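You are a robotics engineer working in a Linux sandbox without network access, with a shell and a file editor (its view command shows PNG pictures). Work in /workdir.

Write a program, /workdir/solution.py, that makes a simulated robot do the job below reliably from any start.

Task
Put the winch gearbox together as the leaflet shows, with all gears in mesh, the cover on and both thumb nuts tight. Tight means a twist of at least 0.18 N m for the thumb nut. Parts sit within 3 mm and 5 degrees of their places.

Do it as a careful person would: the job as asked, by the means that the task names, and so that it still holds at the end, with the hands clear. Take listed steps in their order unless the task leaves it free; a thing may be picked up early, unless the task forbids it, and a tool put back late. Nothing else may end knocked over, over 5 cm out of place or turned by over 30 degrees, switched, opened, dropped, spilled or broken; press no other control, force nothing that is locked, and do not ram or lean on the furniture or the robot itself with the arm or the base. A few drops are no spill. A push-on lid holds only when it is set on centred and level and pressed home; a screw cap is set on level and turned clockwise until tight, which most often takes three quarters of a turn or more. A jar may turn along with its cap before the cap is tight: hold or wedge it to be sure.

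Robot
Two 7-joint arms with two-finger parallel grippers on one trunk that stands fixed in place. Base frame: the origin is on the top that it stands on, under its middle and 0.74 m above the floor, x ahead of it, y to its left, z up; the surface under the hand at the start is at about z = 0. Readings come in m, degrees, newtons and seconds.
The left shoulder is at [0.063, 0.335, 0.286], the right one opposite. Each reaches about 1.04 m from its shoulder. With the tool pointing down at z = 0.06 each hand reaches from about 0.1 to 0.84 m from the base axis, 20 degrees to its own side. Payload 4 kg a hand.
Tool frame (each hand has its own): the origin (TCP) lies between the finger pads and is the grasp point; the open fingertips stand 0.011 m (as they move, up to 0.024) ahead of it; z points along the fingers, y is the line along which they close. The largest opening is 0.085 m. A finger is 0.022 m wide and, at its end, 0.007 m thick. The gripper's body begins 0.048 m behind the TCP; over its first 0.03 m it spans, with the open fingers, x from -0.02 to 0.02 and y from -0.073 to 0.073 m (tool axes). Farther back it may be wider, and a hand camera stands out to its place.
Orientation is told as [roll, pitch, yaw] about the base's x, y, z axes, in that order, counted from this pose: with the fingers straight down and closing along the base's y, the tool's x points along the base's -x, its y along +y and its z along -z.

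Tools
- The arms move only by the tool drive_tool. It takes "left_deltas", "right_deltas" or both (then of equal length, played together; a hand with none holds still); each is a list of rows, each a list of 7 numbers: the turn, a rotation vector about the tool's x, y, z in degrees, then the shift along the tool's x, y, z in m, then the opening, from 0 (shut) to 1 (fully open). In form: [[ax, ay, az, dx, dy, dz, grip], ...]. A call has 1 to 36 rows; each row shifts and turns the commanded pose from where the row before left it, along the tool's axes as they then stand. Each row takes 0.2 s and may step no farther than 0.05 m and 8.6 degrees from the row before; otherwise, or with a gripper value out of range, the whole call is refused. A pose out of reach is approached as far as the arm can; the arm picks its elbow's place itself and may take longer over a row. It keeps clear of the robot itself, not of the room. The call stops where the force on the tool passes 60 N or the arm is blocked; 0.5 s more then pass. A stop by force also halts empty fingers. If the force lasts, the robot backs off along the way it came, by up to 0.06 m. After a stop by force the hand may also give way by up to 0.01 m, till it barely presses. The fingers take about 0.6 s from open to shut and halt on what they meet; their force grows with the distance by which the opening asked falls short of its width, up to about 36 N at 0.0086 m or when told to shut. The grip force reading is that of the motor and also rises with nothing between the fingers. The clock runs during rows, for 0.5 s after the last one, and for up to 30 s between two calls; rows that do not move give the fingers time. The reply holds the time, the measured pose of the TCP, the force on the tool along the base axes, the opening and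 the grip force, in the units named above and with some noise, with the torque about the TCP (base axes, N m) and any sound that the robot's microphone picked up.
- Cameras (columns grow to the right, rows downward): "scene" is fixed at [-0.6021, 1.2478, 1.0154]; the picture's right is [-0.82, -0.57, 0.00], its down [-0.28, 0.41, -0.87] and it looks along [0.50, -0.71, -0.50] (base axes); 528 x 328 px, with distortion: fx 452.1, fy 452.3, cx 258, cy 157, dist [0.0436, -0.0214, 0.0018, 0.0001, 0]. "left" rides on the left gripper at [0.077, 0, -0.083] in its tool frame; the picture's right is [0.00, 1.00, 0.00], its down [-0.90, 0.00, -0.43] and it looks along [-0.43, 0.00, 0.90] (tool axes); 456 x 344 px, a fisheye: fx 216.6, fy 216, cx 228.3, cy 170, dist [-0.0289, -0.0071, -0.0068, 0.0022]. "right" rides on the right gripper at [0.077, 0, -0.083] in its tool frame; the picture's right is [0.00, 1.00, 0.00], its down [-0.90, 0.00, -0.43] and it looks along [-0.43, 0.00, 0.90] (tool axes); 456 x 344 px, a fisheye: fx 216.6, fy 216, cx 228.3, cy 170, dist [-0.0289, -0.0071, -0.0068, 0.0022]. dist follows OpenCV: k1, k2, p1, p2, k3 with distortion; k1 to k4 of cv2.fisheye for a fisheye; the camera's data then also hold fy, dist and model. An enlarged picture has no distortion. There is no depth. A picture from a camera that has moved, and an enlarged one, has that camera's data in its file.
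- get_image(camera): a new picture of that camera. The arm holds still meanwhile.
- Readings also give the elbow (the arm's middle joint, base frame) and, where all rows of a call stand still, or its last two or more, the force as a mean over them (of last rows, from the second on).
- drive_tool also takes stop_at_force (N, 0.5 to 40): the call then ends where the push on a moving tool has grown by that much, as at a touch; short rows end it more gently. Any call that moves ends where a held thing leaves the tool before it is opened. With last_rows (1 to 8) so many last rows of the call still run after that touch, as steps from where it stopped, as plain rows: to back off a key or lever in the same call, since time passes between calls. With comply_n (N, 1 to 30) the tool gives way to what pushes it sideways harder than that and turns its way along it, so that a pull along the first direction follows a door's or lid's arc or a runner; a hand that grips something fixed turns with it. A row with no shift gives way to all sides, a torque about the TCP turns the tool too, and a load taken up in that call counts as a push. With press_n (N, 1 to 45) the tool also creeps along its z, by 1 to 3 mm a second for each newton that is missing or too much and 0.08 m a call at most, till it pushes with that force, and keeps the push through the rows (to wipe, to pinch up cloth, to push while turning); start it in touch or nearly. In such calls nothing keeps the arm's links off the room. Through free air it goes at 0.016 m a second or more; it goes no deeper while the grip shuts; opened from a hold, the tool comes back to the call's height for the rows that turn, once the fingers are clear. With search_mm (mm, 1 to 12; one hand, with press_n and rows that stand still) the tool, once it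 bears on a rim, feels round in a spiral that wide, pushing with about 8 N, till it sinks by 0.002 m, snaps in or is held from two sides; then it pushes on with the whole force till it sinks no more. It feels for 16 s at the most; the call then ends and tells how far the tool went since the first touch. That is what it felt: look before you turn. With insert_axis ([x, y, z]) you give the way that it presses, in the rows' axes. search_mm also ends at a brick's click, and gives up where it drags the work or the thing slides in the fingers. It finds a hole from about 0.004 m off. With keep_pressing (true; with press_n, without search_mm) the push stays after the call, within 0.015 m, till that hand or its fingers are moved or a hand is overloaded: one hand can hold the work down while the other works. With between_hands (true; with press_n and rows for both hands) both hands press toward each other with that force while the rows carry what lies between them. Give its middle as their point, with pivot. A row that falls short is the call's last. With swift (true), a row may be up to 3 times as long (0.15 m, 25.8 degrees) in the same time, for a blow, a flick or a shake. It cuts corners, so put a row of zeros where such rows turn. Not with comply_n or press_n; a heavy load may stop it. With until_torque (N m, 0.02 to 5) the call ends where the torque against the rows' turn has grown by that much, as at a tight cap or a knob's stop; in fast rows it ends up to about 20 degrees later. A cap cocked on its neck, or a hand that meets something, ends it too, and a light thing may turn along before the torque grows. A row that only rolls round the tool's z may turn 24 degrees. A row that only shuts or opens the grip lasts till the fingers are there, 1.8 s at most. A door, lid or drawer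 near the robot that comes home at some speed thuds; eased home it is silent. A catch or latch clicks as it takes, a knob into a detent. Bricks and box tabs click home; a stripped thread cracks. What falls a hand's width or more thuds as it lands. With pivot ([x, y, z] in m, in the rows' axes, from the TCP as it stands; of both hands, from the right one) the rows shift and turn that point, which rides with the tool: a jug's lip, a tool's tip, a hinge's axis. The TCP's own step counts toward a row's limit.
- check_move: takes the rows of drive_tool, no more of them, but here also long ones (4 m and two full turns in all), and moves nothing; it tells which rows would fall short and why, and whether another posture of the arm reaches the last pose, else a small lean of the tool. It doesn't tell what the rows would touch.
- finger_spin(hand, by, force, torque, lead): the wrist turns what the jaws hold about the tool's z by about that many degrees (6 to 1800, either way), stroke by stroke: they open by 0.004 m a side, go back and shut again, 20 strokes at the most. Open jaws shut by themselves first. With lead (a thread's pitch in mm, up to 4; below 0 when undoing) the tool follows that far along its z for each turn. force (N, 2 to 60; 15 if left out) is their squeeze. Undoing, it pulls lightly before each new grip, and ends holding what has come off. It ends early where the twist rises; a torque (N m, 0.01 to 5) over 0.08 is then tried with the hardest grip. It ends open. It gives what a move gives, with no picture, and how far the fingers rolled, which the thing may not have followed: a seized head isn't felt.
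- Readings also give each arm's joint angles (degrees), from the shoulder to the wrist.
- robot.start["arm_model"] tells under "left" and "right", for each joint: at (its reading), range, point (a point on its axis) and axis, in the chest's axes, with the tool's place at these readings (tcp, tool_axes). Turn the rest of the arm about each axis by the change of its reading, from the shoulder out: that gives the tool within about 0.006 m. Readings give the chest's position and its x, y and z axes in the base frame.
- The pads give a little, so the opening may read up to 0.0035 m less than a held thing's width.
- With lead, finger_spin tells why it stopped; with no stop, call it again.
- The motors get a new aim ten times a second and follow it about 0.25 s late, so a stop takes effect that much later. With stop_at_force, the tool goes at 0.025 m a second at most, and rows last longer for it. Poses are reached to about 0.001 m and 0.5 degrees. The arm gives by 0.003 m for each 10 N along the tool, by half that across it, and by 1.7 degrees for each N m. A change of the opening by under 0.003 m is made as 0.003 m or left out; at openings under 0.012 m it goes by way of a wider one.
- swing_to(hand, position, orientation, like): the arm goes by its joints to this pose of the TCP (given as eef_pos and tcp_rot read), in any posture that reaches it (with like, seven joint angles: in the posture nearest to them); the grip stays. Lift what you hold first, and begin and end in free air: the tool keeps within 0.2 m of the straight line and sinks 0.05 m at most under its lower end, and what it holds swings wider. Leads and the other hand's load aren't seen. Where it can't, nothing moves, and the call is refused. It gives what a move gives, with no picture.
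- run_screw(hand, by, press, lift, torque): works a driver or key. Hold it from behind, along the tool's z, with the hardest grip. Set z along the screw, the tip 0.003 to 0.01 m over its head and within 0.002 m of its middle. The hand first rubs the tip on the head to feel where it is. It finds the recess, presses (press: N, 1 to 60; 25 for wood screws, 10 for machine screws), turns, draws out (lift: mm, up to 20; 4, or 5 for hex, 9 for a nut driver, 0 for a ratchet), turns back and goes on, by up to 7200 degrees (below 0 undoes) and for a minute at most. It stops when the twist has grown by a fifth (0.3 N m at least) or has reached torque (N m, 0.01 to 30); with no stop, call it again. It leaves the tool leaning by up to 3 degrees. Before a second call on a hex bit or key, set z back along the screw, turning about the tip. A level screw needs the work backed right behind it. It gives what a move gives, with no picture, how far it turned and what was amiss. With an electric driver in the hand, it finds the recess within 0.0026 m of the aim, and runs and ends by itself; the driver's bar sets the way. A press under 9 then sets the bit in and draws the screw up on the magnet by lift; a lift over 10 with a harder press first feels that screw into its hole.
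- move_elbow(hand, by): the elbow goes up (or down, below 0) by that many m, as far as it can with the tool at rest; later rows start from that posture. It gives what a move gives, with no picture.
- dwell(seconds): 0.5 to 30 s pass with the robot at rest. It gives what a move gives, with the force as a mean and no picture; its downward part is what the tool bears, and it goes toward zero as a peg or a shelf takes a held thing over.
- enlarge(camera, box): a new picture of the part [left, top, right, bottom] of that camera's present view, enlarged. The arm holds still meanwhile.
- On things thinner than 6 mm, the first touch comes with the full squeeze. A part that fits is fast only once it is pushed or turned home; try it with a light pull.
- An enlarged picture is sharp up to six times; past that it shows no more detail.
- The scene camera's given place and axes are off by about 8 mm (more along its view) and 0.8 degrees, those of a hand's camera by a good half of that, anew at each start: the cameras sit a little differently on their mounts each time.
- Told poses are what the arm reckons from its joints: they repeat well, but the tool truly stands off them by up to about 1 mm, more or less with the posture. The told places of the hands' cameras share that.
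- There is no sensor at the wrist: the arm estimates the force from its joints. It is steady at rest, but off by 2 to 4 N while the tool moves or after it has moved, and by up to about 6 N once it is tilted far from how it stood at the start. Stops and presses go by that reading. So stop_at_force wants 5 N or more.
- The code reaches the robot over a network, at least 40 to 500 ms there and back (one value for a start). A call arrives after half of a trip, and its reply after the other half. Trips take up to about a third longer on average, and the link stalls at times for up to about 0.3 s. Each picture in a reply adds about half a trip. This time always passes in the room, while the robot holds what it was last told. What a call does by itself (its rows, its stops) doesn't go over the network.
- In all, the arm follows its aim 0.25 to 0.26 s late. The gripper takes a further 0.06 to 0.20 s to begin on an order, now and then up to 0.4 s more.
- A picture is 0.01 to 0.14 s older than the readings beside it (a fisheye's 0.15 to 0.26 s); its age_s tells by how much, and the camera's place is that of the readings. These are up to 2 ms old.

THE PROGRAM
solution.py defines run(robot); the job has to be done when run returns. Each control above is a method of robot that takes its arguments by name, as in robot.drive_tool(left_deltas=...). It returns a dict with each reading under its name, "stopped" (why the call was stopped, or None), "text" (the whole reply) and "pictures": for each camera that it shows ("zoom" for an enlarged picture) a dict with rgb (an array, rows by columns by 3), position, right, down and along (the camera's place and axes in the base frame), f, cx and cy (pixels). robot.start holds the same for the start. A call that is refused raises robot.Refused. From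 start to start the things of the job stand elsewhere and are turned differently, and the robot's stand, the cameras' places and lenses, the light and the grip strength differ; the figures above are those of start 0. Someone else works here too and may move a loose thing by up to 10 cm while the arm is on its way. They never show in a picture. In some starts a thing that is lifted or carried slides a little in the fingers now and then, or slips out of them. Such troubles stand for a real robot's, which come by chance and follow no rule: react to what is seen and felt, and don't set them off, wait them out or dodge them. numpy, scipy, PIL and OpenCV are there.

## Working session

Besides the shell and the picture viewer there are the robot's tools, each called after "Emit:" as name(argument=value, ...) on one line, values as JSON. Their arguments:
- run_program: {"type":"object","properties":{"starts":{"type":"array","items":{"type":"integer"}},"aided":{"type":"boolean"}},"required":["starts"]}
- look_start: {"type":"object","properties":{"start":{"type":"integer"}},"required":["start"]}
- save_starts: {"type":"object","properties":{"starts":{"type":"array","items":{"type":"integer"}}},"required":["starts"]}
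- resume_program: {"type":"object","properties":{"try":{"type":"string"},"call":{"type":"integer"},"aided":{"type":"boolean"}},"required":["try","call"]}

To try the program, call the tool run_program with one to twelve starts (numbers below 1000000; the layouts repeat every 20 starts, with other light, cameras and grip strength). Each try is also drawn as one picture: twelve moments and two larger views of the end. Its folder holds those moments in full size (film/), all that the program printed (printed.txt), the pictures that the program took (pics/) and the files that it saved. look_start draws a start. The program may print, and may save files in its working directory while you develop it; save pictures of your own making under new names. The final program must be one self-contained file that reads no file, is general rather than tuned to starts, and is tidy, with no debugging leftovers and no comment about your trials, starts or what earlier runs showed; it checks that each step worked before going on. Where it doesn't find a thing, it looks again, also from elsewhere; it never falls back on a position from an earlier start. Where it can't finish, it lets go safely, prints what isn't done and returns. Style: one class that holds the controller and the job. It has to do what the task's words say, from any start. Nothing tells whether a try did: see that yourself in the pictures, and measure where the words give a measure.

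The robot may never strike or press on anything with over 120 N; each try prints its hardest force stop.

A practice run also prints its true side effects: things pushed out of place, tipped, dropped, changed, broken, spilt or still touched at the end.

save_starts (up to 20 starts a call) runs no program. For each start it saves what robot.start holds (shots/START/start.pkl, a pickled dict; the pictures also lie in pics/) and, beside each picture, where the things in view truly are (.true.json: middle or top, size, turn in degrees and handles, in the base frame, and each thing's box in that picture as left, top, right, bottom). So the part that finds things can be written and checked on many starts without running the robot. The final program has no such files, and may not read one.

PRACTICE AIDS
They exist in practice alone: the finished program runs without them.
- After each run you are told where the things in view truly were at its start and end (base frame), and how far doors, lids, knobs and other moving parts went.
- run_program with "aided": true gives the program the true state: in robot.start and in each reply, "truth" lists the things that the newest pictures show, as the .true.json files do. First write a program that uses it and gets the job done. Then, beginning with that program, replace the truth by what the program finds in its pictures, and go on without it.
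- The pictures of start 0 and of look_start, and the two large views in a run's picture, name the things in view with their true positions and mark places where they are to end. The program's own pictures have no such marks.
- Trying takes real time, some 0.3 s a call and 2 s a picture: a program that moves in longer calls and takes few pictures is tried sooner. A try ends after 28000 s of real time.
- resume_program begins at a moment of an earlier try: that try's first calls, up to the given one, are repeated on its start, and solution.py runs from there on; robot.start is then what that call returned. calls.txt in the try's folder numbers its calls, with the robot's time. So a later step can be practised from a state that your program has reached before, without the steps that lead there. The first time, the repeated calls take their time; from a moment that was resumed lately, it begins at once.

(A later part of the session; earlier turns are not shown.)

```bash
cd /workdir; ls; ls src runs; sed -n 1,420p src/main.py
```

```text
data
pics
runs
shots
solution.py
src
start0
tmp
tools
runs:
002_start1
003_start1
004_start1
005_start1
006_start1
007_start1
008_start1
009_start1
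010_start1
011_start1
012_start1
013_start20
013_start36
013_start38
014_start1
015_start20
015_start21
015_start22
015_start23
015_start24
015_start25
015_start26
015_start27
015_start28
015_start29
015_start30
015_start31
016_start32
016_start33
016_start34
016_start35
016_start36
016_start37
016_start39
017_start20
017_start21
017_start22
017_start29
018_start21
018_start29
019_start40
019_start42
019_start43
019_start46
019_start48
019_start50
019_start51
019_start55
019_start56
019_start57
019_start58
019_start59

src:
dev.py
ed.py
harness.py
main.py
main_v1.py
mk.sh
off.py
rp.py
t1.py
t2.py
t3.py
t4.py
t5.py
t6.py
t7.py
t8.py
t9.py
tp.py
u1.py
u2.py
u3.py
u4.py
u5.py
u6.py
u7.py
v1.py
v2.py
v3.py
v4.py
v5.py
v6.py
v7.py
vis0.py
vis1.py
"""Puts the winch gearbox together with both arms, guided by the hand cameras.

Each part is known by its edges, which are fitted to enlarged pictures: on the
bench, in the hand and in the case. Poses are 4 x 4 matrices in the base frame.
Lengths are in metres and angles in radians; only the shapes are drawn up in mm.
"""
import heapq
from contextlib import suppress
from itertools import product
from types import SimpleNamespace as Record

import cv2
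import numpy as np

MM = 1e-3
DEG = np.pi / 180
UP = np.array([0.0, 0.0, 1.0])
FLIP = np.diag([1.0, -1.0, -1.0, 1.0])
SIDE = {'left': 1, 'right': -1}
OTHER = {'left': 'right', 'right': 'left'}
OPENING = 0.085     # of the fingers, at the most
TIP = 0.023         # from the TCP to the fingertips
WRIST = 0.31        # from the TCP back to the wrist
BOARD = 0.012       # the top of the board
CARRY = 0.15        # the lowest TCP height for crossing the bench
POSTURE = [-13, 4, 25, 98, 0, 78, 38]   # the joint angles of a parked arm
SMALL = ('planet', 'sun', 'nut')
TILTS = (0, 14, 28, 42, 56, 72, 90, 108, 126, 144, 162, 180)
# A slack tells how far a fit may shift and turn a shape, along and about x, y and z.
LEVEL = [4 * MM, 4 * MM, 0, 0, 0, 5 * DEG]


def pose(place=(0, 0, 0), turn=(0, 0, 0)):
    """A pose from a position and a rotation matrix or vector."""
    out = np.eye(4)
    out[:3, :3] = turn if np.ndim(turn) == 2 else cv2.Rodrigues(np.array(turn, float))[0]
    out[:3, 3] = place
    return out


def spin(angle):
    return pose(turn=UP * angle)


def carry(frame, points):
    return np.asarray(points) @ frame[:3, :3].T + frame[:3, 3]


def local(frame, points):
    return (np.asarray(points) - frame[:3, 3]) @ frame[:3, :3]


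def unit(vectors):
    return vectors / (np.linalg.norm(vectors, axis=-1, keepdims=True) + 1e-12)


def polar(radius, angle, z=0.0):
    return np.stack(np.broadcast_arrays(radius * np.cos(angle), radius * np.sin(angle), z), -1)


def around(count):
    return np.arange(count) * 2 * np.pi / count


def wrap(angle, period=2 * np.pi):
    return (angle + period / 2) % period - period / 2


def lean(frame):
    """The level rotation vector that takes the vertical to the frame's z."""
    x, y, z = frame[:3, 2]
    return unit(np.array([-y, x, 0.0])) * np.arccos(np.clip(z, -1, 1))


def tilt(frame):
    return np.arccos(np.clip(frame[..., 2, 2], -1, 1))


def heading(frame):
    """Where the frame's x points once its z is set upright."""
    return np.arctan2(frame[..., 1, 0] - frame[..., 0, 1], frame[..., 0, 0] + frame[..., 1, 1])


def pointing_down(place, azimuth, leaning=(0, 0, 0)):
    """A tool pose with its camera on the side of that azimuth."""
    return pose(place, leaning) @ spin(azimuth) @ FLIP


def doubled(normals):
    """Directions at twice their angle, so that an edge counts with either sign."""
    x, y = normals.T
    return np.stack([x * x - y * y, 2 * x * y], 1).astype(np.float32)


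def sample(image, pixels):
    return cv2.remap(image, pixels.astype(np.float32), None, cv2.INTER_LINEAR)


def disc(radius):
    return cv2.getStructuringElement(cv2.MORPH_ELLIPSE, (2 * round(radius) + 1,) * 2)


def draw_shape(step, solids, circles, lines=(), walls=(), grips=(), slab=None, teeth=0, phases=1):
    """A shape from its measures in mm, with the origin under its middle.

    Solids are upright tubes (x, y, inner radius, outer radius, bottom, top), and walls
    names those whose outline shows. Circles are (x, y, radius, z). A grip is (distance
    from the axis, width, bottom, top); the first one is the grip for fitting the part.
    A slab is a plate (half length, half width, top).
    """
    points, tangents, lines = [], [], list(lines)
    if slab:
        corners = np.array(slab) * [[1, 1, 1], [-1, 1, 1], [-1, -1, 1], [1, -1, 1]]
        lines += zip(corners, np.roll(corners, 1, 0))
    for x, y, radius, z in circles:
        angles = around(max(12, int(2 * np.pi * radius / step)))
        points.append(polar(radius, angles, z) + [x, y, 0])
        tangents.append(polar(1, angles + np.pi / 2))
    for start, end in np.array(lines, float):
        count = max(2, round(np.linalg.norm(end - start) / step))
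        points.append(start + np.outer((np.arange(count) + 0.5) / count, end - start))
        tangents.append(np.tile(unit(end - start), (count, 1)))
    points, solids = np.vstack(points) * MM, np.reshape(solids, (-1, 6)) * MM
    return Record(points=points, tangents=np.vstack(tangents), step=step * MM, solids=solids,
                  walls=solids[list(walls)], grips=np.array(grips) * MM, teeth=teeth, phases=phases,
                  slab=slab and np.array(slab) * MM, middle=UP * points[:, 2].max() / 2,
                  radius=np.linalg.norm(points[:, :2], axis=1).max())


def draw_flanks(teeth, r0, w0, r1, w1, z):
    return [(polar(r0, a, z) + polar(side * w0, a + np.pi / 2),
             polar(r1, a, z) + polar(side * w1, a + np.pi / 2))
            for a in around(teeth) for side in (-1, 1)]


def draw_chamfer(radius, z, inward, down):
    """The two circles of a broken corner."""
    return [(0, 0, radius - inward, z), (0, 0, radius, z - down)]


def draw_gear(teeth, hub, root, tip):
    tips = [polar(tip, a, np.array([2.3, 13.7])) + polar(side * 0.68, a + np.pi / 2)
            for a in around(teeth) for side in (-1, 1)]
    return draw_shape(
        1.2, [(0, 0, 5.2, hub, 16, 27), (0, 0, 5.2, root, 0, 16), (0, 0, 5.2, tip - 1, 1, 15)],
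        [*draw_chamfer(hub, 27, 0.55, 0.55), *draw_chamfer(5.3, 27, -0.55, 0.55), (0, 0, hub, 16),
         *draw_chamfer(root, 16, 0.55, 0.55), *draw_chamfer(root, 0, 0.55, -0.55), (0, 0, 5.85, 0)],
        tips + draw_flanks(teeth, root, 0.45, tip - 0.4, 0.45, 16)
        + draw_flanks(teeth, root + 0.3, 1.7, tip - 0.3, 0.68, 1.3),
        walls=[0], grips=[(0, 2 * hub, 16, 27), (0, 2 * tip - 1, 0, 16)], teeth=teeth, phases=4)


PINS = [*polar(33.75, around(3))[:, :2], (0, 0)]
STUDS = [(0, 77.5), (0, -77.5)]


def draw_shapes():
    ears = (77.5, -77.5)
    return {
        'planet': draw_gear(15, 11, 15.9, 20.9),
        'sun': draw_gear(12, 9.4, 12.2, 17.25),
        'nut': draw_shape(
            1.0, [(0, 0, 3.3, 14, 5.5, 15), (0, 0, 3.3, 7, 0, 5.5)],
            [*draw_chamfer(13.5, 15, 0.5, 0.5), *draw_chamfer(3.4, 15, -0.6, 0.5), (0, 0, 14, 6),
             (0, 0, 6.9, 0.1), (0, 0, 3.7, 0.1), (0, 0, 7, 5)],
            walls=[0, 1], grips=[(0, 27.2, 4, 15)]),
        'ring': draw_shape(
            2.0, [(0, 0, 50.5, 61.75, 0, 16)],
            [(0, 0, 61.5, 15.8), (0, 0, 55.8, 15.8), (0, 0, 61.5, 0.2)],
            draw_flanks(42, 50.3, 0.35, 55.3, 0.7, 16), walls=[0],
            grips=[(56, 11.5, 6, 16), (-56, 11.5, 6, 16)], teeth=42, phases=4),
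        'cover': draw_shape(
            2.0, [(0, 0, 0, 22, 18, 34), (0, 0, 0, 62, 0, 18)] + [(x, 0, 3.8, 10.4, 13, 18.5) for x in ears],
            [(0, 0, 21.8, 33.8), (0, 0, 22, 18), (0, 0, 61.8, 17.8), (0, 0, 61.8, 0.2)]
            + [(x, 0, *circle) for x in ears for circle in ((3.8, 17.5), (4.8, 18.5), (10.4, 18.5))],
            [((side * 62, y, 18), (side * 72, y, 18)) for side in (1, -1) for y in (9.5, -9.5)],
            walls=[0, 1], grips=[(0, 44, 18, 34)], teeth=2, phases=45),
        'case': draw_shape(
            2.5, [(0, 0, 0, 68, 12, 28), (0, 0, 62.2, 68, 28, 33.7)]
            + [(*pin, 0, 4.85, 28, 53.7) for pin in PINS]
            + [(*stud, 0, *rest) for stud in STUDS for rest in ((8.05, 12, 58), (2.9, 58, 77))],
            [(0, 0, 68.2, 33.5), (0, 0, 64, 33.3), (0, 0, 62.4, 28.2)]
            + [(*pin, 3.5, 53.7) for pin in PINS] + [(*stud, 8, 58) for stud in STUDS],
            walls=range(2, 10), slab=(80, 100, 12), teeth=1, phases=90),
        'board': draw_shape(5.0, [], [], slab=(135, 370, 12)),
    }


def draw_seat(name, kind, place, z, entry):
    """A part's place in the case; it may first touch with its bottom at the entry height."""
    return Record(name=name, kind=kind, place=np.array([*place, z]) * MM, entry=(entry - z) * MM, at=None)


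def loose_part(kind, at, score, sure=False, atop=False):
    """A part that is yet to be fitted: sure once seen from close by, atop if it lies on another."""
    return Record(kind=kind, at=at, score=score, sure=sure, atop=atop)


class GearboxFitter:
    """The controller of both arms and the job that it does."""

    def __init__(self, robot):
        self.robot = robot
        self.now = robot.start
        self.shapes = draw_shapes()
        self.seats = ([draw_seat('ring gear', 'ring', (0, 0), 28, 34)]
                      + [draw_seat(f'planet gear {k + 1}', 'planet', PINS[k], 28, 54) for k in range(3)]
                      + [draw_seat('sun gear', 'sun', (0, 0), 28, 54), draw_seat('cover', 'cover', (0, 0), 45, 64)]
                      + [draw_seat(f'thumb nut {k + 1}', 'nut', STUDS[k], 69.5, 77) for k in range(2)])
        self.lens = robot.start['pictures']
        self.fixing = {hand: np.linalg.inv(self.tool(hand)) @ self.told(self.lens[hand]) for hand in SIDE}
        self.mount = {hand: np.eye(4) for hand in SIDE}
        self.shoulder = {hand: np.add(robot.start['arm_model'][hand]['point'][1], robot.start['chest position'])
                         for hand in SIDE}
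        self.grip = {hand: 1.0 for hand in SIDE}
        self.grid = np.stack(np.meshgrid(np.arange(200), np.arange(-230, 230), [0], indexing='ij'), -1)[:, :, 0] * 3 * MM
        self.room = np.ones(self.grid.shape[:2], np.float32)
        self.case = self.board = self.bare = self.hold = None
        self.loose = []
        self.surveys = 0

    # ---------------------------------------------------------------- the job

    def work(self):
        todo = list(self.seats)
        try:
            self.prepare()
            while todo:
                self.fit_in(todo[0])
                if todo[0].kind == 'nut':
                    self.tighten(todo[0])
                todo.pop(0)
        except (RuntimeError, self.robot.Refused) as trouble:
            print(f'Stopped: {trouble}. Not done: {", ".join(seat.name for seat in todo)}.')
        self.clear_hands()

    def prepare(self):
        """Find the case, learn from it how each camera sits, and take stock."""
        for hand in SIDE:
            self.unwind(hand)
        for _ in range(3):
            views = self.overviews()
            if self.find_case(views) and all(self.calibrate(hand) for hand in SIDE) and self.find_board(views):
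                self.take_stock(views)
                return
            self.case = None
        raise RuntimeError('the gear case on its board was not found')

    def fit_in(self, seat):
        """Bring a part to its seat, and see that it sits there."""
        misses = dict.fromkeys(SIDE, 0)
        for _ in range(12):
            hand, part = self.find_part(seat, misses)
            if not self.pick_up(hand, part):
                misses[hand] += 1
                continue
            if self.held_square():
                misses[hand] += 1
                self.insert(seat)
            if self.hold:
                self.set_down()
            elif self.seated(hand, seat):
                return
            else:
                self.survey()
        raise RuntimeError(f'the {seat.name} could not be put in')

    def find_part(self, seat, misses):
        """A loose part for the seat, seen from close by, and the hand that is to take it."""
        for tries in range(4):
            while part := self.next_part(seat.kind):
                hand = min(SIDE, key=lambda hand: self.effort(hand, part, seat) + 2 * misses[hand])
                self.use(hand)
                found = self.examine(hand, part)
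                if found and part.kind == seat.kind:
                    return hand, part
                if not found and not tries and part.score > 0.45:
                    break
            self.survey()
        raise RuntimeError(f'no {seat.name} was found')

    def next_part(self, kind):
        """The likeliest loose part of that kind; what lies on the case has to come off first."""
        likely = [part for part in self.loose
                  if part.kind == kind or ({kind, part.kind} == {'sun', 'nut'} and not part.sure)]
        return max(likely, default=None, key=lambda part: part.score + part.sure + 2 * part.atop
                   if part.kind == kind else 0.4 * min(part.score, 1.1 - part.score))

    def pick_up(self, hand, part):
        shape = self.shapes[part.kind]
        grasp = self.choose(hand, self.grasps(part), part)
        if not grasp:
            return False
        self.grip[hand] = grasp.gap / OPENING
        if not self.travel(hand, grasp.tool @ pose(-0.045 * UP)):
            return False
        view = self.look(hand, carry(part.at, shape.middle), shape.radius + 0.015)
        at, score = self.best(part.kind, [part.at], [view], 5 * MM, [3 * MM] * 2 + [0.3 * MM, 0, 0, 2 * DEG])
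        if score < 0.4:
            self.survey()
            return False
        tool = pose(carry(at, shape.middle) - carry(part.at, shape.middle)) @ grasp.tool
        self.move(hand, tool @ pose(0.7 * MM * UP), stride=4 * MM, stop_at_force=8)
        if np.linalg.norm(self.tool(hand)[:3, 3] - tool[:3, 3]) < 3 * MM:
            self.fingers(hand, 0)
            self.hold = Record(hand=hand, kind=part.kind, grip=grasp.grip, at=np.linalg.inv(self.tool(hand)) @ at)
        if not self.holding():
            self.let_go(hand, grasp.gap)
            return False
        self.forget(part)
        self.rise(hand)
        if not self.in_hand():
            self.survey()
        return bool(self.hold)

    def insert(self, seat):
        """Lower the held part into its seat and let go; keep hold of it if it will not go in."""
        hand, gap = self.hold.hand, self.hold.grip[1] + 7 * MM
        plan = self.choose(hand, [Record(cost=0, gap=gap, tool=self.setting(seat, azimuth), azimuth=azimuth)
                                  for azimuth in around(36)])
        if not plan or not self.come_over(seat, plan.azimuth):
            return
        twist, nudges = 0.0, 0
        for _ in range(6):
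            if not self.line_up(seat, plan.azimuth, twist):
                break
            nudge = pose(polar(MM * (nudges > 1), nudges * 2.4))
            over, goal = (nudge @ self.setting(seat, plan.azimuth, height, twist)
                          for height in (seat.entry + 3 * MM, -1.5 * MM))
            self.move(hand, over, goal, stride=2 * MM, stop_at_force=10)
            short = self.tool(hand)[2, 3] - goal[2, 3] - 1.5 * MM
            if short < max(0.4 * seat.entry, 3.5 * MM) or not self.holding():
                self.let_go(hand, gap)
                return
            if seat.kind in ('planet', 'sun') and short < 0.02:
                twist += 0.3 * 2 * np.pi / self.shapes[seat.kind].teeth
            else:
                nudges += 1
            self.move(hand, pose((seat.entry + 5 * MM - short) * UP) @ self.tool(hand), stride=5 * MM)
        self.rise(hand)

    def come_over(self, seat, azimuth):
        """Carry the held part over its seat, and look for the case anew if it has been moved."""
        hand = self.hold.hand
        for _ in range(4):
            self.use(hand)
            height = 0.088 - seat.place[2]
            arrived = self.travel(hand, self.setting(seat, azimuth, height))
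            if not (self.in_hand() and self.held_square()):
                return False
            if arrived and self.check_case(hand, 0.02):
                goal = self.setting(seat, azimuth, height)
                if np.linalg.norm(goal[:3, 3] - self.tool(hand)[:3, 3]) > 4 * MM:
                    self.move(hand, goal)
                return True
            if arrived:
                self.use(OTHER[hand])
                self.find_case([self.overview(OTHER[hand], self.case[1, 3])])
        self.use(hand)
        return False

    def line_up(self, seat, azimuth, twist):
        """Hold the part just over its seat, by the pictures of both; whether they still show both."""
        hand = self.hold.hand
        for _ in range(3):
            self.move(hand, self.setting(seat, azimuth, seat.entry + 5 * MM, twist), stride=0.01)
            if not (self.in_hand() and self.held_square() and self.check_case(hand, 5 * MM)):
                return False
            if np.linalg.norm((self.setting(seat, azimuth, 0, twist) - self.tool(hand))[:2, 3]) < 1.5 * MM:
                break
        return True

    def setting(self, seat, azimuth, height=0.0, twist=0.0):
        """The tool pose near that azimuth that holds the part in mesh, so high over its seat."""
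        wanted = azimuth - heading(self.case) + heading(FLIP @ self.hold.at)
        if seat.kind in ('planet', 'sun', 'cover'):
            wanted += wrap(self.mesh(seat) + twist - wanted, 2 * np.pi / self.shapes[seat.kind].teeth)
        return self.case @ pose(seat.place + height * UP, wanted * UP) @ np.linalg.inv(self.hold.at)

    def mesh(self, seat):
        """The turn in the case at which a gear's teeth, or the cover's ears, go in."""
        if seat.kind == 'cover':
            return np.pi / 2
        teeth, phases = self.shapes[seat.kind].teeth, []
        for mate in self.seats[:1] if seat.kind == 'planet' else self.seats[1:4]:
            pin = (seat if seat.kind == 'planet' else mate).place
            toward = np.arctan2(pin[1], pin[0])
            if seat.kind == 'planet':
                passed = (toward - heading(mate.at)) * self.shapes['ring'].teeth
            else:
                passed = (heading(mate.at) - toward - np.pi) * self.shapes['planet'].teeth
            phases.append(toward * teeth - passed - np.pi)
        return np.angle(np.exp(1j * np.array(phases)).sum()) / teeth

    def seated(self, hand, seat):
        """Look whether a part sits in its seat, and note how the gears stand now."""
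        at = self.inspect(hand, seat)
        if at is None:
            return False
        seat.at = pose(seat.place, heading(at) * UP)
        if seat.kind != 'nut':
            solids = self.shapes[seat.kind].solids.copy()
            solids[:, :2] = carry(seat.at, solids[:, :3] * [1, 1, 0])[:, :2]
            solids[:, 4:] += seat.place[2]
            self.shapes['case'].solids = np.vstack([self.shapes['case'].solids, solids])
        if seat.kind == 'planet':
            view = self.look(hand, carry(self.case, 0.044 * UP), 0.068)
            view.blockers.append((self.case, self.shapes['case'].solids))
            for gear in self.seats[:self.seats.index(seat)]:
                guesses = self.turned(gear.kind, self.case @ gear.at)
                at, _ = self.best(gear.kind, guesses, [view], 0, [0.5 * MM] * 2 + [0, 0, 0, 5 * DEG])
                gear.at = pose(gear.place, (heading(at) - heading(self.case)) * UP)
        return True

    def inspect(self, hand, seat):
        """The pose in the case of a part that sits in its seat, seen from up to three sides."""
        shape, views = self.shapes[seat.kind], []
        for swing in (None, -45 * DEG, 45 * DEG):
            place = carry(self.case, seat.place)
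            if swing or np.linalg.norm(self.tool(hand)[:3, 3] - place) > 0.15:
```

```bash
cd /workdir; sed -n 421,850p src/main.py
```

```text
                self.look_over(hand, place, swing or 0, 0.17)
            if not self.check_case(hand, 0.01):
                continue
            views.append(self.look(hand, carry(self.case, seat.place + shape.middle), shape.radius + 0.012))
            views[-1].blockers.append((self.case, self.shapes['case'].solids))
            guesses = self.turned(seat.kind, self.case @ pose(seat.place))
            at, score = self.best(seat.kind, guesses, views, (2 * MM, 8 * MM), [2 * MM] * 3 + [2 * DEG] * 2 + [5 * DEG])
            at = np.linalg.inv(self.case) @ at
            off = at[:3, 3] - seat.place
            askew = seat.kind == 'cover' and abs(wrap(heading(at) - np.pi / 2, np.pi)) > 3 * DEG
            placed = np.linalg.norm(off[:2]) < 2.5 * MM and off[2] < 3 * MM and tilt(at) < 5 * DEG and not askew
            if placed and score > 0.55 - 0.05 * len(views):
                return at
        return None

    def set_down(self):
        """Stand the held part on a free patch of the board, as upright as the arm can."""
        hand, taken = self.hold.hand, []
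        for _ in range(4):
            gap = self.hold.grip[1] + 0.012
            plan = self.choose(hand, self.standings(gap, taken))
            if not plan:
                break
            arrived = self.travel(hand, pose(0.035 * UP) @ plan.tool)
            if not self.in_hand():
                self.survey()
                return
            if arrived:
                at = self.tool(hand) @ self.hold.at
                goal = pose((BOARD + plan.drop - self.lowest(self.hold.kind, at)) * UP) @ self.tool(hand)
                self.move(hand, goal, stride=2 * MM, stop_at_force=8)
                if self.tool(hand)[2, 3] - goal[2, 3] < 5 * MM:
                    at = self.tool(hand) @ self.hold.at
                    self.loose.append(loose_part(self.hold.kind, at, 1.0, sure=True))
                    self.let_go(hand, gap)
                    return
                taken.append(at[:3, 3])
                self.rise(hand)
        raise RuntimeError('there is no free place to set a part down')

    def tighten(self, seat):
        """Spin a thumb nut down its stud, stroke by stroke, until it is tight on the cover."""
        place = carry(self.case, seat.place)
        hand = min(SIDE, key=lambda hand: abs(np.linalg.norm(place[:2] - self.shoulder[hand][:2]) - 0.43))
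        _, width, low, _ = self.shapes['nut'].grips[0]
        wide, shut, tight = width + 9 * MM, width - 3 * MM, False
        self.use(hand)
        for _ in range(4):
            at = self.inspect(hand, seat)
            if at is None:
                self.survey()
                continue
            if tight and at[2, 3] < seat.place[2] - 4 * MM:
                return
            place = carry(self.case, at[:3, 3]) + (low + 2.5 * MM + TIP) * UP
            start = pointing_down(place, self.bearing(hand, pose(place)) + 120 * DEG)
            self.grip[hand] = wide / OPENING
            self.travel(hand, pose(0.02 * UP) @ start)
            self.move(hand, start, stride=2 * MM, stop_at_force=8)
            if self.tool(hand)[2, 3] - place[2] < 3 * MM:
                tight = self.run_nut(hand, start, wide, shut)
            self.let_go(hand, wide)
        raise RuntimeError(f'the {seat.name} did not come tight')

    def run_nut(self, hand, start, wide, shut):
        """Turn the nut between the fingers clockwise; whether it then bore the full twist."""
        lead, rows, floor = 1 * MM, 10, carry(self.case, 0.063 * UP)[2] + 6 * MM + TIP
        for _ in range(13):
            self.fingers(hand, shut)
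            sink = min(lead * 24 / 360, max(start[2, 3] - floor, 0) / rows)
            self.drive(hand, [[0, 0, 24, 0, 0, sink]] * rows, until_torque=0.25)
            stop = self.now['stopped'] or ''
            turned = (heading(start @ FLIP) - heading(self.tool(hand) @ FLIP) + 0.5) % (2 * np.pi) - 0.5
            self.grip[hand] = wide / OPENING
            self.drive(hand, [[0] * 6] + [[0, 0, -turned / DEG / (rows + 1), 0, 0, 0]] * (rows + 1))
            start = pose(-sink * rows * UP) @ start
            if np.linalg.norm((self.tool(hand) - start)[:3, 3]) > 0.7 * MM:
                self.move(hand, start)
            if 'torque' in stop:
                break
        for _ in range(3):
            self.now = self.robot.finger_spin(hand=hand, by=60, lead=lead / MM, torque=0.3)
            if 'rose to the torque' in (self.now['stopped'] or ''):
                return True
        return False

    def clear_hands(self):
        try:
            if self.hold:
                self.set_down()
        except (RuntimeError, self.robot.Refused):
            self.move(self.hold.hand, pose(-0.3 * UP) @ self.tool(self.hold.hand), stride=4 * MM, stop_at_force=6)
            self.let_go(self.hold.hand, self.hold.grip[1] + 0.012)
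        for hand in SIDE:
            self.park(hand)

    # ---------------------------------------------------------------- finding things

    def overviews(self):
        """Both halves of the bench from above, each time from a slightly different place."""
        spread = 0.26 + 0.05 * np.sin(2.0 * self.surveys)
        self.surveys += 1
        for hand in SIDE:
            self.park(hand)
        return [self.overview(hand, SIDE[hand] * spread) for hand in SIDE]

    def overview(self, hand, y):
        self.travel(hand, pointing_down((0.31, y, 0.45), 0))
        tiles = [self.picture(hand, (x, y + aside, 0), 0.145)
                 for aside in (-0.1, 0.1, -0.3, 0.3) for x in (0.17, 0.42)]
        self.park(hand)
        return self.mosaic(hand, tiles, y)

    def survey(self):
        views = self.overviews()
        self.find_case(views)
        self.take_stock(views)

    def find_case(self, views):
        if self.case is None:
            guesses = self.turned('case', np.eye(4))
        else:
            guesses = [spin(heading(self.case) + angle * DEG) for angle in range(-60, 61, 4)]
        found = [self.best('case', [pose((*spot[:2], BOARD)) @ guess for guess in guesses], [view], 0.02, LEVEL)
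                 for view in views for spot in self.circles(view, 0.068, 0.045)]
        at, score = max(found, key=lambda one: one[1])
        if score > 0.35:
            self.case = at
        return score > 0.35

    def check_case(self, hand, span):
        """Measure the case with this hand's camera; whether it is still about where it was."""
        view = self.look(hand, carry(self.case, 0.03 * UP), 0.12)
        if self.hold:
            view.blockers.append((self.tool(hand) @ self.hold.at, self.shapes[self.hold.kind].solids))
        at, score = self.best('case', [self.case @ spin(a * DEG) for a in (-3, 0, 3)], [view], span, LEVEL)
        if score > 0.45:
            self.case = at
        return score > 0.45

    def calibrate(self, hand):
        """Fit the camera's seat on its mount to views of the case from several sides."""
        self.use(hand)
        middle, views = carry(self.case, 0.03 * UP), []
        for swing, z, out in ((-70, 0.22, 0), (0, 0.17, -0.03), (70, 0.22, 0), (60, 0.28, 0.11)):
            self.look_over(hand, middle, SIDE[hand] * swing * DEG, z, out)
            views.append(self.look(hand, middle, 0.125))
        guesses = [self.case @ spin(angle * DEG) for angle in (-3, 0, 3, 177, 180, 183)]
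        slack = [5 * MM] * 3 + [DEG, DEG, 3 * DEG]
        alone = [self.best('case', guesses, [view], (0.025, 0.015), slack)[0] for view in views]
        at = pose((*alone[1][:2, 3], BOARD), heading(alone[1]) * UP)
        alone = [one @ spin(np.pi * (one[:3, 0] @ at[:3, 0] < 0)) for one in alone]
        matches = [self.match('case', one, view, MM) for one, view in zip(alone, views)]
        slack = [0.02, 0.02, 0, 0, 0, 2 * DEG, 5 * MM, 5 * MM, 8 * MM] + [0.6 * DEG] * 3
        for reach in (0.02, 0.005, 0.002):
            at = self.adjust(at, views, matches, reach, slack, np.zeros(12))
        at = self.fit('case', at, views, slack)
        if min(self.score('case', at, [view]) for view in views) < 0.5:
            self.mount[hand] = np.eye(4)
            return False
        self.case = at
        return True

    def find_board(self, views):
        guesses = [pose(-BOARD * UP) @ self.case @ spin(angle * DEG) for angle in range(-8, 9)]
        self.board, score = self.best('board', guesses, views, 0.15, LEVEL)
        return score > 0.3

    def take_stock(self, views):
        """List the loose parts, and map what else stands on the bench."""
        wanted = [seat.kind for seat in self.seats if seat.at is None]
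        self.loose = []
        for kind in set(wanted) - set(SMALL):
            found = [self.recognise(kind, [view], spot, (0,), (0.012, 0.012))
                     for view in views for spot in self.circles(view, 0.0617, 0.025)]
            at, score = max(found, key=lambda one: one[1])
            if score > 0.3:
                self.loose.append(loose_part(kind, at, score))
        large = [('case', self.case)] + [(part.kind, part.at) for part in self.loose]
        self.bare = np.any([self.bare_floor(view) for view in views], 0)
        for kind, at in large:
            self.claim(kind, at)
        apart, on_top = [], []
        for view in views:
            for spot in self.tangles(view) + self.circles(view, 0.0137, 0.025):
                alone = sample(np.float32(self.bare), self.cells(spot + polar(0.033, around(24)))[None]).mean()
                if min(self.distance(kind, local(at, [spot]))[0] for kind, at in large) < 0.012:
                    on_top.append((view, spot, 0.045, 0.33))
                elif alone > 0.55:
                    floor = BOARD * (self.distance('board', local(self.board, [spot - UP]))[0] < 0)
                    apart.append((view, spot, floor, alone))
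        self.list_small(apart, SMALL)
        clear = [part.kind for part in self.loose if part.score > 0.33]
        self.list_small(on_top, [kind for kind in SMALL if clear.count(kind) < wanted.count(kind)])

    def list_small(self, spots, kinds):
        """Add what the spots most look like to the loose parts; only the planets are of brass."""
        found = []
        for view, spot, floor, trust in spots:
            rings = spot + polar(np.arange(1, 31, 2)[:, None] * MM, around(36))
            colours = sample(view.image, self.project(view, rings)[0])
            dark = colours[:8].mean(2).min() < np.median(colours[-2:]) - 0.6
            brass = (colours[3:8, :, 0] - colours[3:8, :, 2]).mean() > 0.2
            for kind in kinds:
                if dark and (kind == 'planet') == brass:
                    point = self.on_plane(view, self.project(view, spot)[0], floor + self.shapes[kind].middle[2])
                    at, score = self.recognise(kind, [view], point, (0, 28), 0.012, MM)
                    found.append(loose_part(kind, at, score * (0.8 if brass else trust), atop=floor > BOARD))
        for part in sorted(found, key=lambda part: -part.score):
            known = [other.at for other in self.loose if other.kind in SMALL]
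            known += [self.case @ seat.at for seat in self.seats if seat.at is not None and seat.kind in SMALL]
            if part.score > 0.15 and all(np.linalg.norm((part.at - at)[:2, 3]) > 0.02 for at in known):
                self.loose.append(part)

    def bare_floor(self, view):
        """Which cells of the bench show the colour of the mat or, on the board, that of the board."""
        pixels, _ = self.project(view, self.grid)
        colour = cv2.blur(sample(view.image, pixels), (2, 2))
        seen = colour.min(2) > 2.9
        shade = colour.mean(2)
        tint = colour - shade[..., None]
        out = self.distance('board', local(self.board, self.grid.reshape(-1, 3) - UP)).reshape(seen.shape)
        bare = np.zeros_like(seen)
        for swatch, where in (((out > 0.02) & (out < 0.1), out > -0.012), (out < -0.01, out < 0.015)):
            if (swatch & seen).any():
                off = np.linalg.norm(tint - np.median(tint[swatch & seen], 0), axis=2)
                bare |= where & seen & (off < 0.1) & (np.abs(shade - np.median(shade[swatch & seen])) < 0.8)
        return bare

    def claim(self, kind, at):
        """Strike a known thing from the map, and work out how far each cell lies from the rest."""
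        points = local(at, (self.grid + (at[2, 3] + 0.01) * UP).reshape(-1, 3))
        self.bare |= self.distance(kind, points).reshape(self.bare.shape) < (0.02 if kind == 'case' else 0.011)
        clutter = cv2.morphologyEx(np.uint8(~self.bare), cv2.MORPH_OPEN, disc(2))
        outside, inside = (cv2.distanceTransform(mask, cv2.DIST_L2, 3) for mask in (1 - clutter, clutter))
        self.room = (outside - inside) * 3 * MM

    def circles(self, view, radius, z):
        """Where a view from above shows circles of about that radius."""
        field = cv2.GaussianBlur(cv2.pyrDown(view.field), (0, 0), 1.2)
        size = radius * view.f / (self.camera(view)[2, 3] - z) / 2
        kernel = np.zeros((2 * round(size) + 3,) * 2 + (2,), np.float32)
        rim = polar(1, around(200))[:, :2]
        kernel[tuple(np.round(size * rim[:, ::-1] + len(kernel) // 2).astype(int).T)] = doubled(rim)
        strength = sum(cv2.filter2D(field[..., k], -1, kernel[..., k], borderType=cv2.BORDER_CONSTANT) for k in (0, 1))
        return self.peaks(view, strength, 3, 25, 0.4 * strength.max(), z)

    def tangles(self, view):
        """Where a view from above shows a small knot of edges in all directions."""
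        field = cv2.pyrDown(view.field)
        spread = cv2.GaussianBlur(np.linalg.norm(field, axis=2), (0, 0), 6.5)
        strength = spread - np.linalg.norm(cv2.GaussianBlur(field, (0, 0), 6.5), axis=2)
        strength[strength < cv2.dilate(strength, disc(6))] = 0
        return self.peaks(view, strength, 60, 15, np.median(spread) + 0.15, 0.02)

    def peaks(self, view, strength, count, spacing, least, z):
        spots = []
        for _ in range(count):
            _, value, _, pixel = cv2.minMaxLoc(strength)
            if value > least:
                cv2.circle(strength, pixel, spacing, -1, -1)
                spots.append(self.on_plane(view, 2 * np.array(pixel), z))
        return spots

    def examine(self, hand, part):
        """Look at a loose part from two sides, to learn what it is and how it lies."""
        middle, views = carry(part.at, self.shapes[part.kind].middle), []
        for side in (-1, 1):
            self.look_over(hand, middle, side * 50 * DEG, 0.23, 0.02)
            views.append(self.look(hand, middle, self.shapes[part.kind].radius + 0.03))
        kind = part.kind
        at, score = self.recognise(kind, views, middle, TILTS[:3] if kind in SMALL else (0, 7, 14, 21), (0.018, 0.018))
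        if score < 0.72:
            for other in SMALL if kind in SMALL else [kind]:
                found, better = self.recognise(other, views, middle, TILTS, (0.018, 0.018))
                if better > score and self.plausible(other, found):
                    kind, at, score = other, found, better
        if score < (0.55 if kind == 'nut' else 0.45) or not self.plausible(kind, at):
            self.forget(part)
            return False
        if tilt(at) < 5 * DEG:
            z = min((0, BOARD), key=lambda z: abs(z - at[2, 3]))
            if abs(z - at[2, 3]) < 3 * MM:
                at = self.fit(kind, pose((*at[:2, 3], z), heading(at) * UP), views, LEVEL)
        part.kind, part.at, part.score, part.sure = kind, at, score, True
        self.claim(kind, at)
        return True

    def plausible(self, kind, at):
        """Whether a loose part can lie like that: on the bench or on the work, and not in a taken seat."""
        bottom, place = self.lowest(kind, at), at[:3, 3] * [1, 1, 0]
        over_board = self.distance('board', local(self.board, [place]))[0] < 0
        taken = any(np.linalg.norm(carry(self.case, seat.place) - at[:3, 3]) < 6 * MM
                    for seat in self.seats if seat.at is not None)
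        return -5 * MM < bottom < (0.11 if over_board else BOARD + 5 * MM) and not taken

    def forget(self, part):
        self.loose = [other for other in self.loose if other is not part]

    def holding(self):
        """Whether the fingers are still kept apart by the part."""
        if self.hold and not -5 * MM < self.now[self.hold.hand + '_finger_gap'] - self.hold.grip[1] < 3 * MM:
            self.hold = None
        return bool(self.hold)

    def in_hand(self):
        """Measure how the part sits in the fingers; whether it is still there."""
        if not self.holding():
            return False
        hold, shape = self.hold, self.shapes[self.hold.kind]
        tool = self.tool(hold.hand)
        at = tool @ hold.at
        views = [self.look(hold.hand, carry(at, shape.middle), shape.radius + 0.01)]
        views += [self.look(hold.hand, carry(at, (x, y, top)), 0.022) for x, y, *_, top in shape.solids if x]
        pads = tool @ pose((TIP - 5 * MM) * UP)
        slack = [4 * MM, MM, 2 * MM, 2 * DEG, 5 * DEG, 5 * DEG]

        def swung(about, angles):
            return [pads @ pose(turn=np.multiply(about, angle * DEG)) @ np.linalg.inv(pads) @ at for angle in angles]

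        sags = swung((1, 0, 0), (-8, -4, 0, 4, 8) if hold.kind == 'ring' else [0])
        found, score = self.best(hold.kind, sags, views, 3 * MM, slack, pads)
        if score < 0.5:
            guesses = [guess for one in swung((0, 1, 0), range(-40, 41, 10)) for guess in self.turned(hold.kind, one)]
            other, better = self.best(hold.kind, guesses, views, (0.01, 0.008), slack, pads)
            found, score = (other, better) if better > score else (found, score)
        if not self.holding():
            return False
        if score > 0.35:
            hold.at = np.linalg.inv(tool) @ found
        return True

    def held_square(self):
        """Whether the part is held by its proper grip, along the fingers."""
        proper = self.hold.grip[1] == self.shapes[self.hold.kind].grips[0][1]
        return proper and tilt(FLIP @ self.hold.at) < 15 * DEG

    # ---------------------------------------------------------------- pictures

    @staticmethod
    def told(picture):
        u, _, vt = np.linalg.svd(np.stack([picture['right'], picture['down'], picture['along']], 1))
        return pose(picture['position'], u @ vt)

    def picture(self, hand, middle, radius):
        """An enlarged picture of a round patch."""
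        lens, camera = self.lens[hand], self.tool(hand) @ self.fixing[hand] @ self.mount[hand]
        rays = unit(local(camera, middle + polar(radius, around(16))))
        angle = np.arccos(rays[:, 2:])
        bent = angle * np.polyval([*lens['dist'][::-1], 1], np.minimum(angle, 1.3) ** 2)
        pixels = unit(rays[:, :2]) * bent * [lens['f'], lens['fy']] + [lens['cx'], lens['cy']]
        size = np.array(lens['rgb'].shape[1::-1])
        low = np.clip(pixels.min(0), 0, size - 24)
        high = np.clip(pixels.max(0), low + 24, size)
        self.now = {**self.now, **self.robot.enlarge(camera=hand, box=[int(edge) for edge in (*low, *high)])}
        return self.now['pictures']['zoom']

    def look(self, hand, middle, radius):
        picture = self.picture(hand, middle, radius)
        view = self.view(hand, self.told(picture), np.log(picture['rgb'].astype(np.float32) + 20),
                         picture['f'], (picture['cx'], picture['cy']))
        half = self.now[hand + '_finger_gap'] / 2
        fingers = [(x, side * (half + out), 0, radius, -0.08, z) for side in (-1, 1) for x in (-0.007, 0, 0.007)
                   for out, radius, z in ((0.004, 0.0055, TIP), (0.012, 0.009, -0.005), (0.022, 0.013, -0.025))]
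        view.blockers.append((self.tool(hand), np.array(fingers)))
        return view

    def look_over(self, hand, point, swing, z, out=0.0):
        """Bring the camera over a point, on the side that lies so far round from straight out."""
        azimuth = self.bearing(hand, pose(point)) + swing
        place = np.array([*point[:2], z]) + polar(out, azimuth)
        place[0] = max(place[0], 0.2)
        tools = [pointing_down(place + rise * UP, azimuth) for rise in np.arange(0, 0.2, 0.02)]
        clear = [tool for tool in tools if self.clear_aloft(hand, tool)]
        self.travel(hand, (clear or tools[-1:])[0])

    def mosaic(self, hand, tiles, y, size=0.7 * MM):
        """Join enlarged pictures taken from one place into a view straight down."""
        told = self.told(tiles[0])
        down = pointing_down(told[:3, 3], -np.pi / 2)
        f, centre = told[2, 3] / size, np.array([y + 0.43 - told[1, 3], 0.58 - told[0, 3]]) / size
        extent = (round(0.86 / size), round(0.55 / size))
        total = np.zeros((*extent[::-1], 4), np.float32)
        for tile in tiles:
            lens = np.array([[tile['f'], 0, tile['cx']], [0, tile['f'], tile['cy']], [0, 0, 1]])
            warp = (np.array([[f, 0, centre[0]], [0, f, centre[1]], [0, 0, 1]])
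                    @ down[:3, :3].T @ self.told(tile)[:3, :3] @ np.linalg.inv(lens))
            fades = [np.minimum(np.arange(n), np.arange(n)[::-1]).clip(0, 40) / 40 for n in tile['rgb'].shape[:2]]
            weight = np.outer(*fades)[..., None].astype(np.float32) ** 2
            image = np.log(tile['rgb'].astype(np.float32) + 20)
            patch = cv2.warpPerspective(np.dstack([image * weight, weight]), warp, extent)
            shared = (patch[::4, ::4, 3] > 0.1) & (total[::4, ::4, 3] > 0.1)
            if shared.any():
                old, new = total[::4, ::4][shared], patch[::4, ::4][shared]
                patch[..., :3] += np.median(old[:, :3] / old[:, 3:] - new[:, :3] / new[:, 3:], 0) * patch[..., 3:]
            total += patch
        view = self.view(hand, told, total[..., :3] / (total[..., 3:] + 1e-9), f, centre)
        view.swivel = np.linalg.inv(told) @ down
        rim = cv2.dilate(np.uint8(total[..., 3] < 1e-4), disc(5)) > 0
        view.field[rim] = view.tensor[rim] = 0
        return view

    @staticmethod
    def view(hand, told, image, f, centre):
        """A picture, in logarithms of its colours, with the strength and direction of its edges."""
        xx = yy = xy = 0
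        for channel in cv2.split(image):
            soft = cv2.GaussianBlur(channel, (0, 0), 0.8)
            gx, gy = cv2.Sobel(soft, cv2.CV_32F, 1, 0), cv2.Sobel(soft, cv2.CV_32F, 0, 1)
            xx, yy, xy = xx + gx * gx, yy + gy * gy, xy + gx * gy
        grain = max(8 * float(np.median((xx + yy)[::3, ::3])), 0.02)
        return Record(hand=hand, told=told, swivel=np.eye(4), f=f, centre=np.array(centre, float), image=image,
                      grain=grain, tensor=cv2.merge([xx, 2 * xy, yy]), blockers=[], coarse={},
                      field=cv2.merge([xx - yy, 2 * xy]) / (xx + yy + grain)[..., None])

    def camera(self, view):
        return view.told @ self.mount[view.hand] @ view.swivel

    def project(self, view, points):
        seen = local(self.camera(view), points)
        return view.centre + view.f * seen[..., :2] / seen[..., 2:], seen[..., 2]

    @staticmethod
    def rays(view, pixels):
        """The lines of sight of pixels, in the axes of the camera on its mount."""
        flat = (pixels - view.centre) / view.f
        return np.concatenate([flat, np.ones_like(flat[..., :1])], -1) @ view.swivel[:3, :3].T

    def on_plane(self, view, pixel, z):
        camera = view.told @ self.mount[view.hand]
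```

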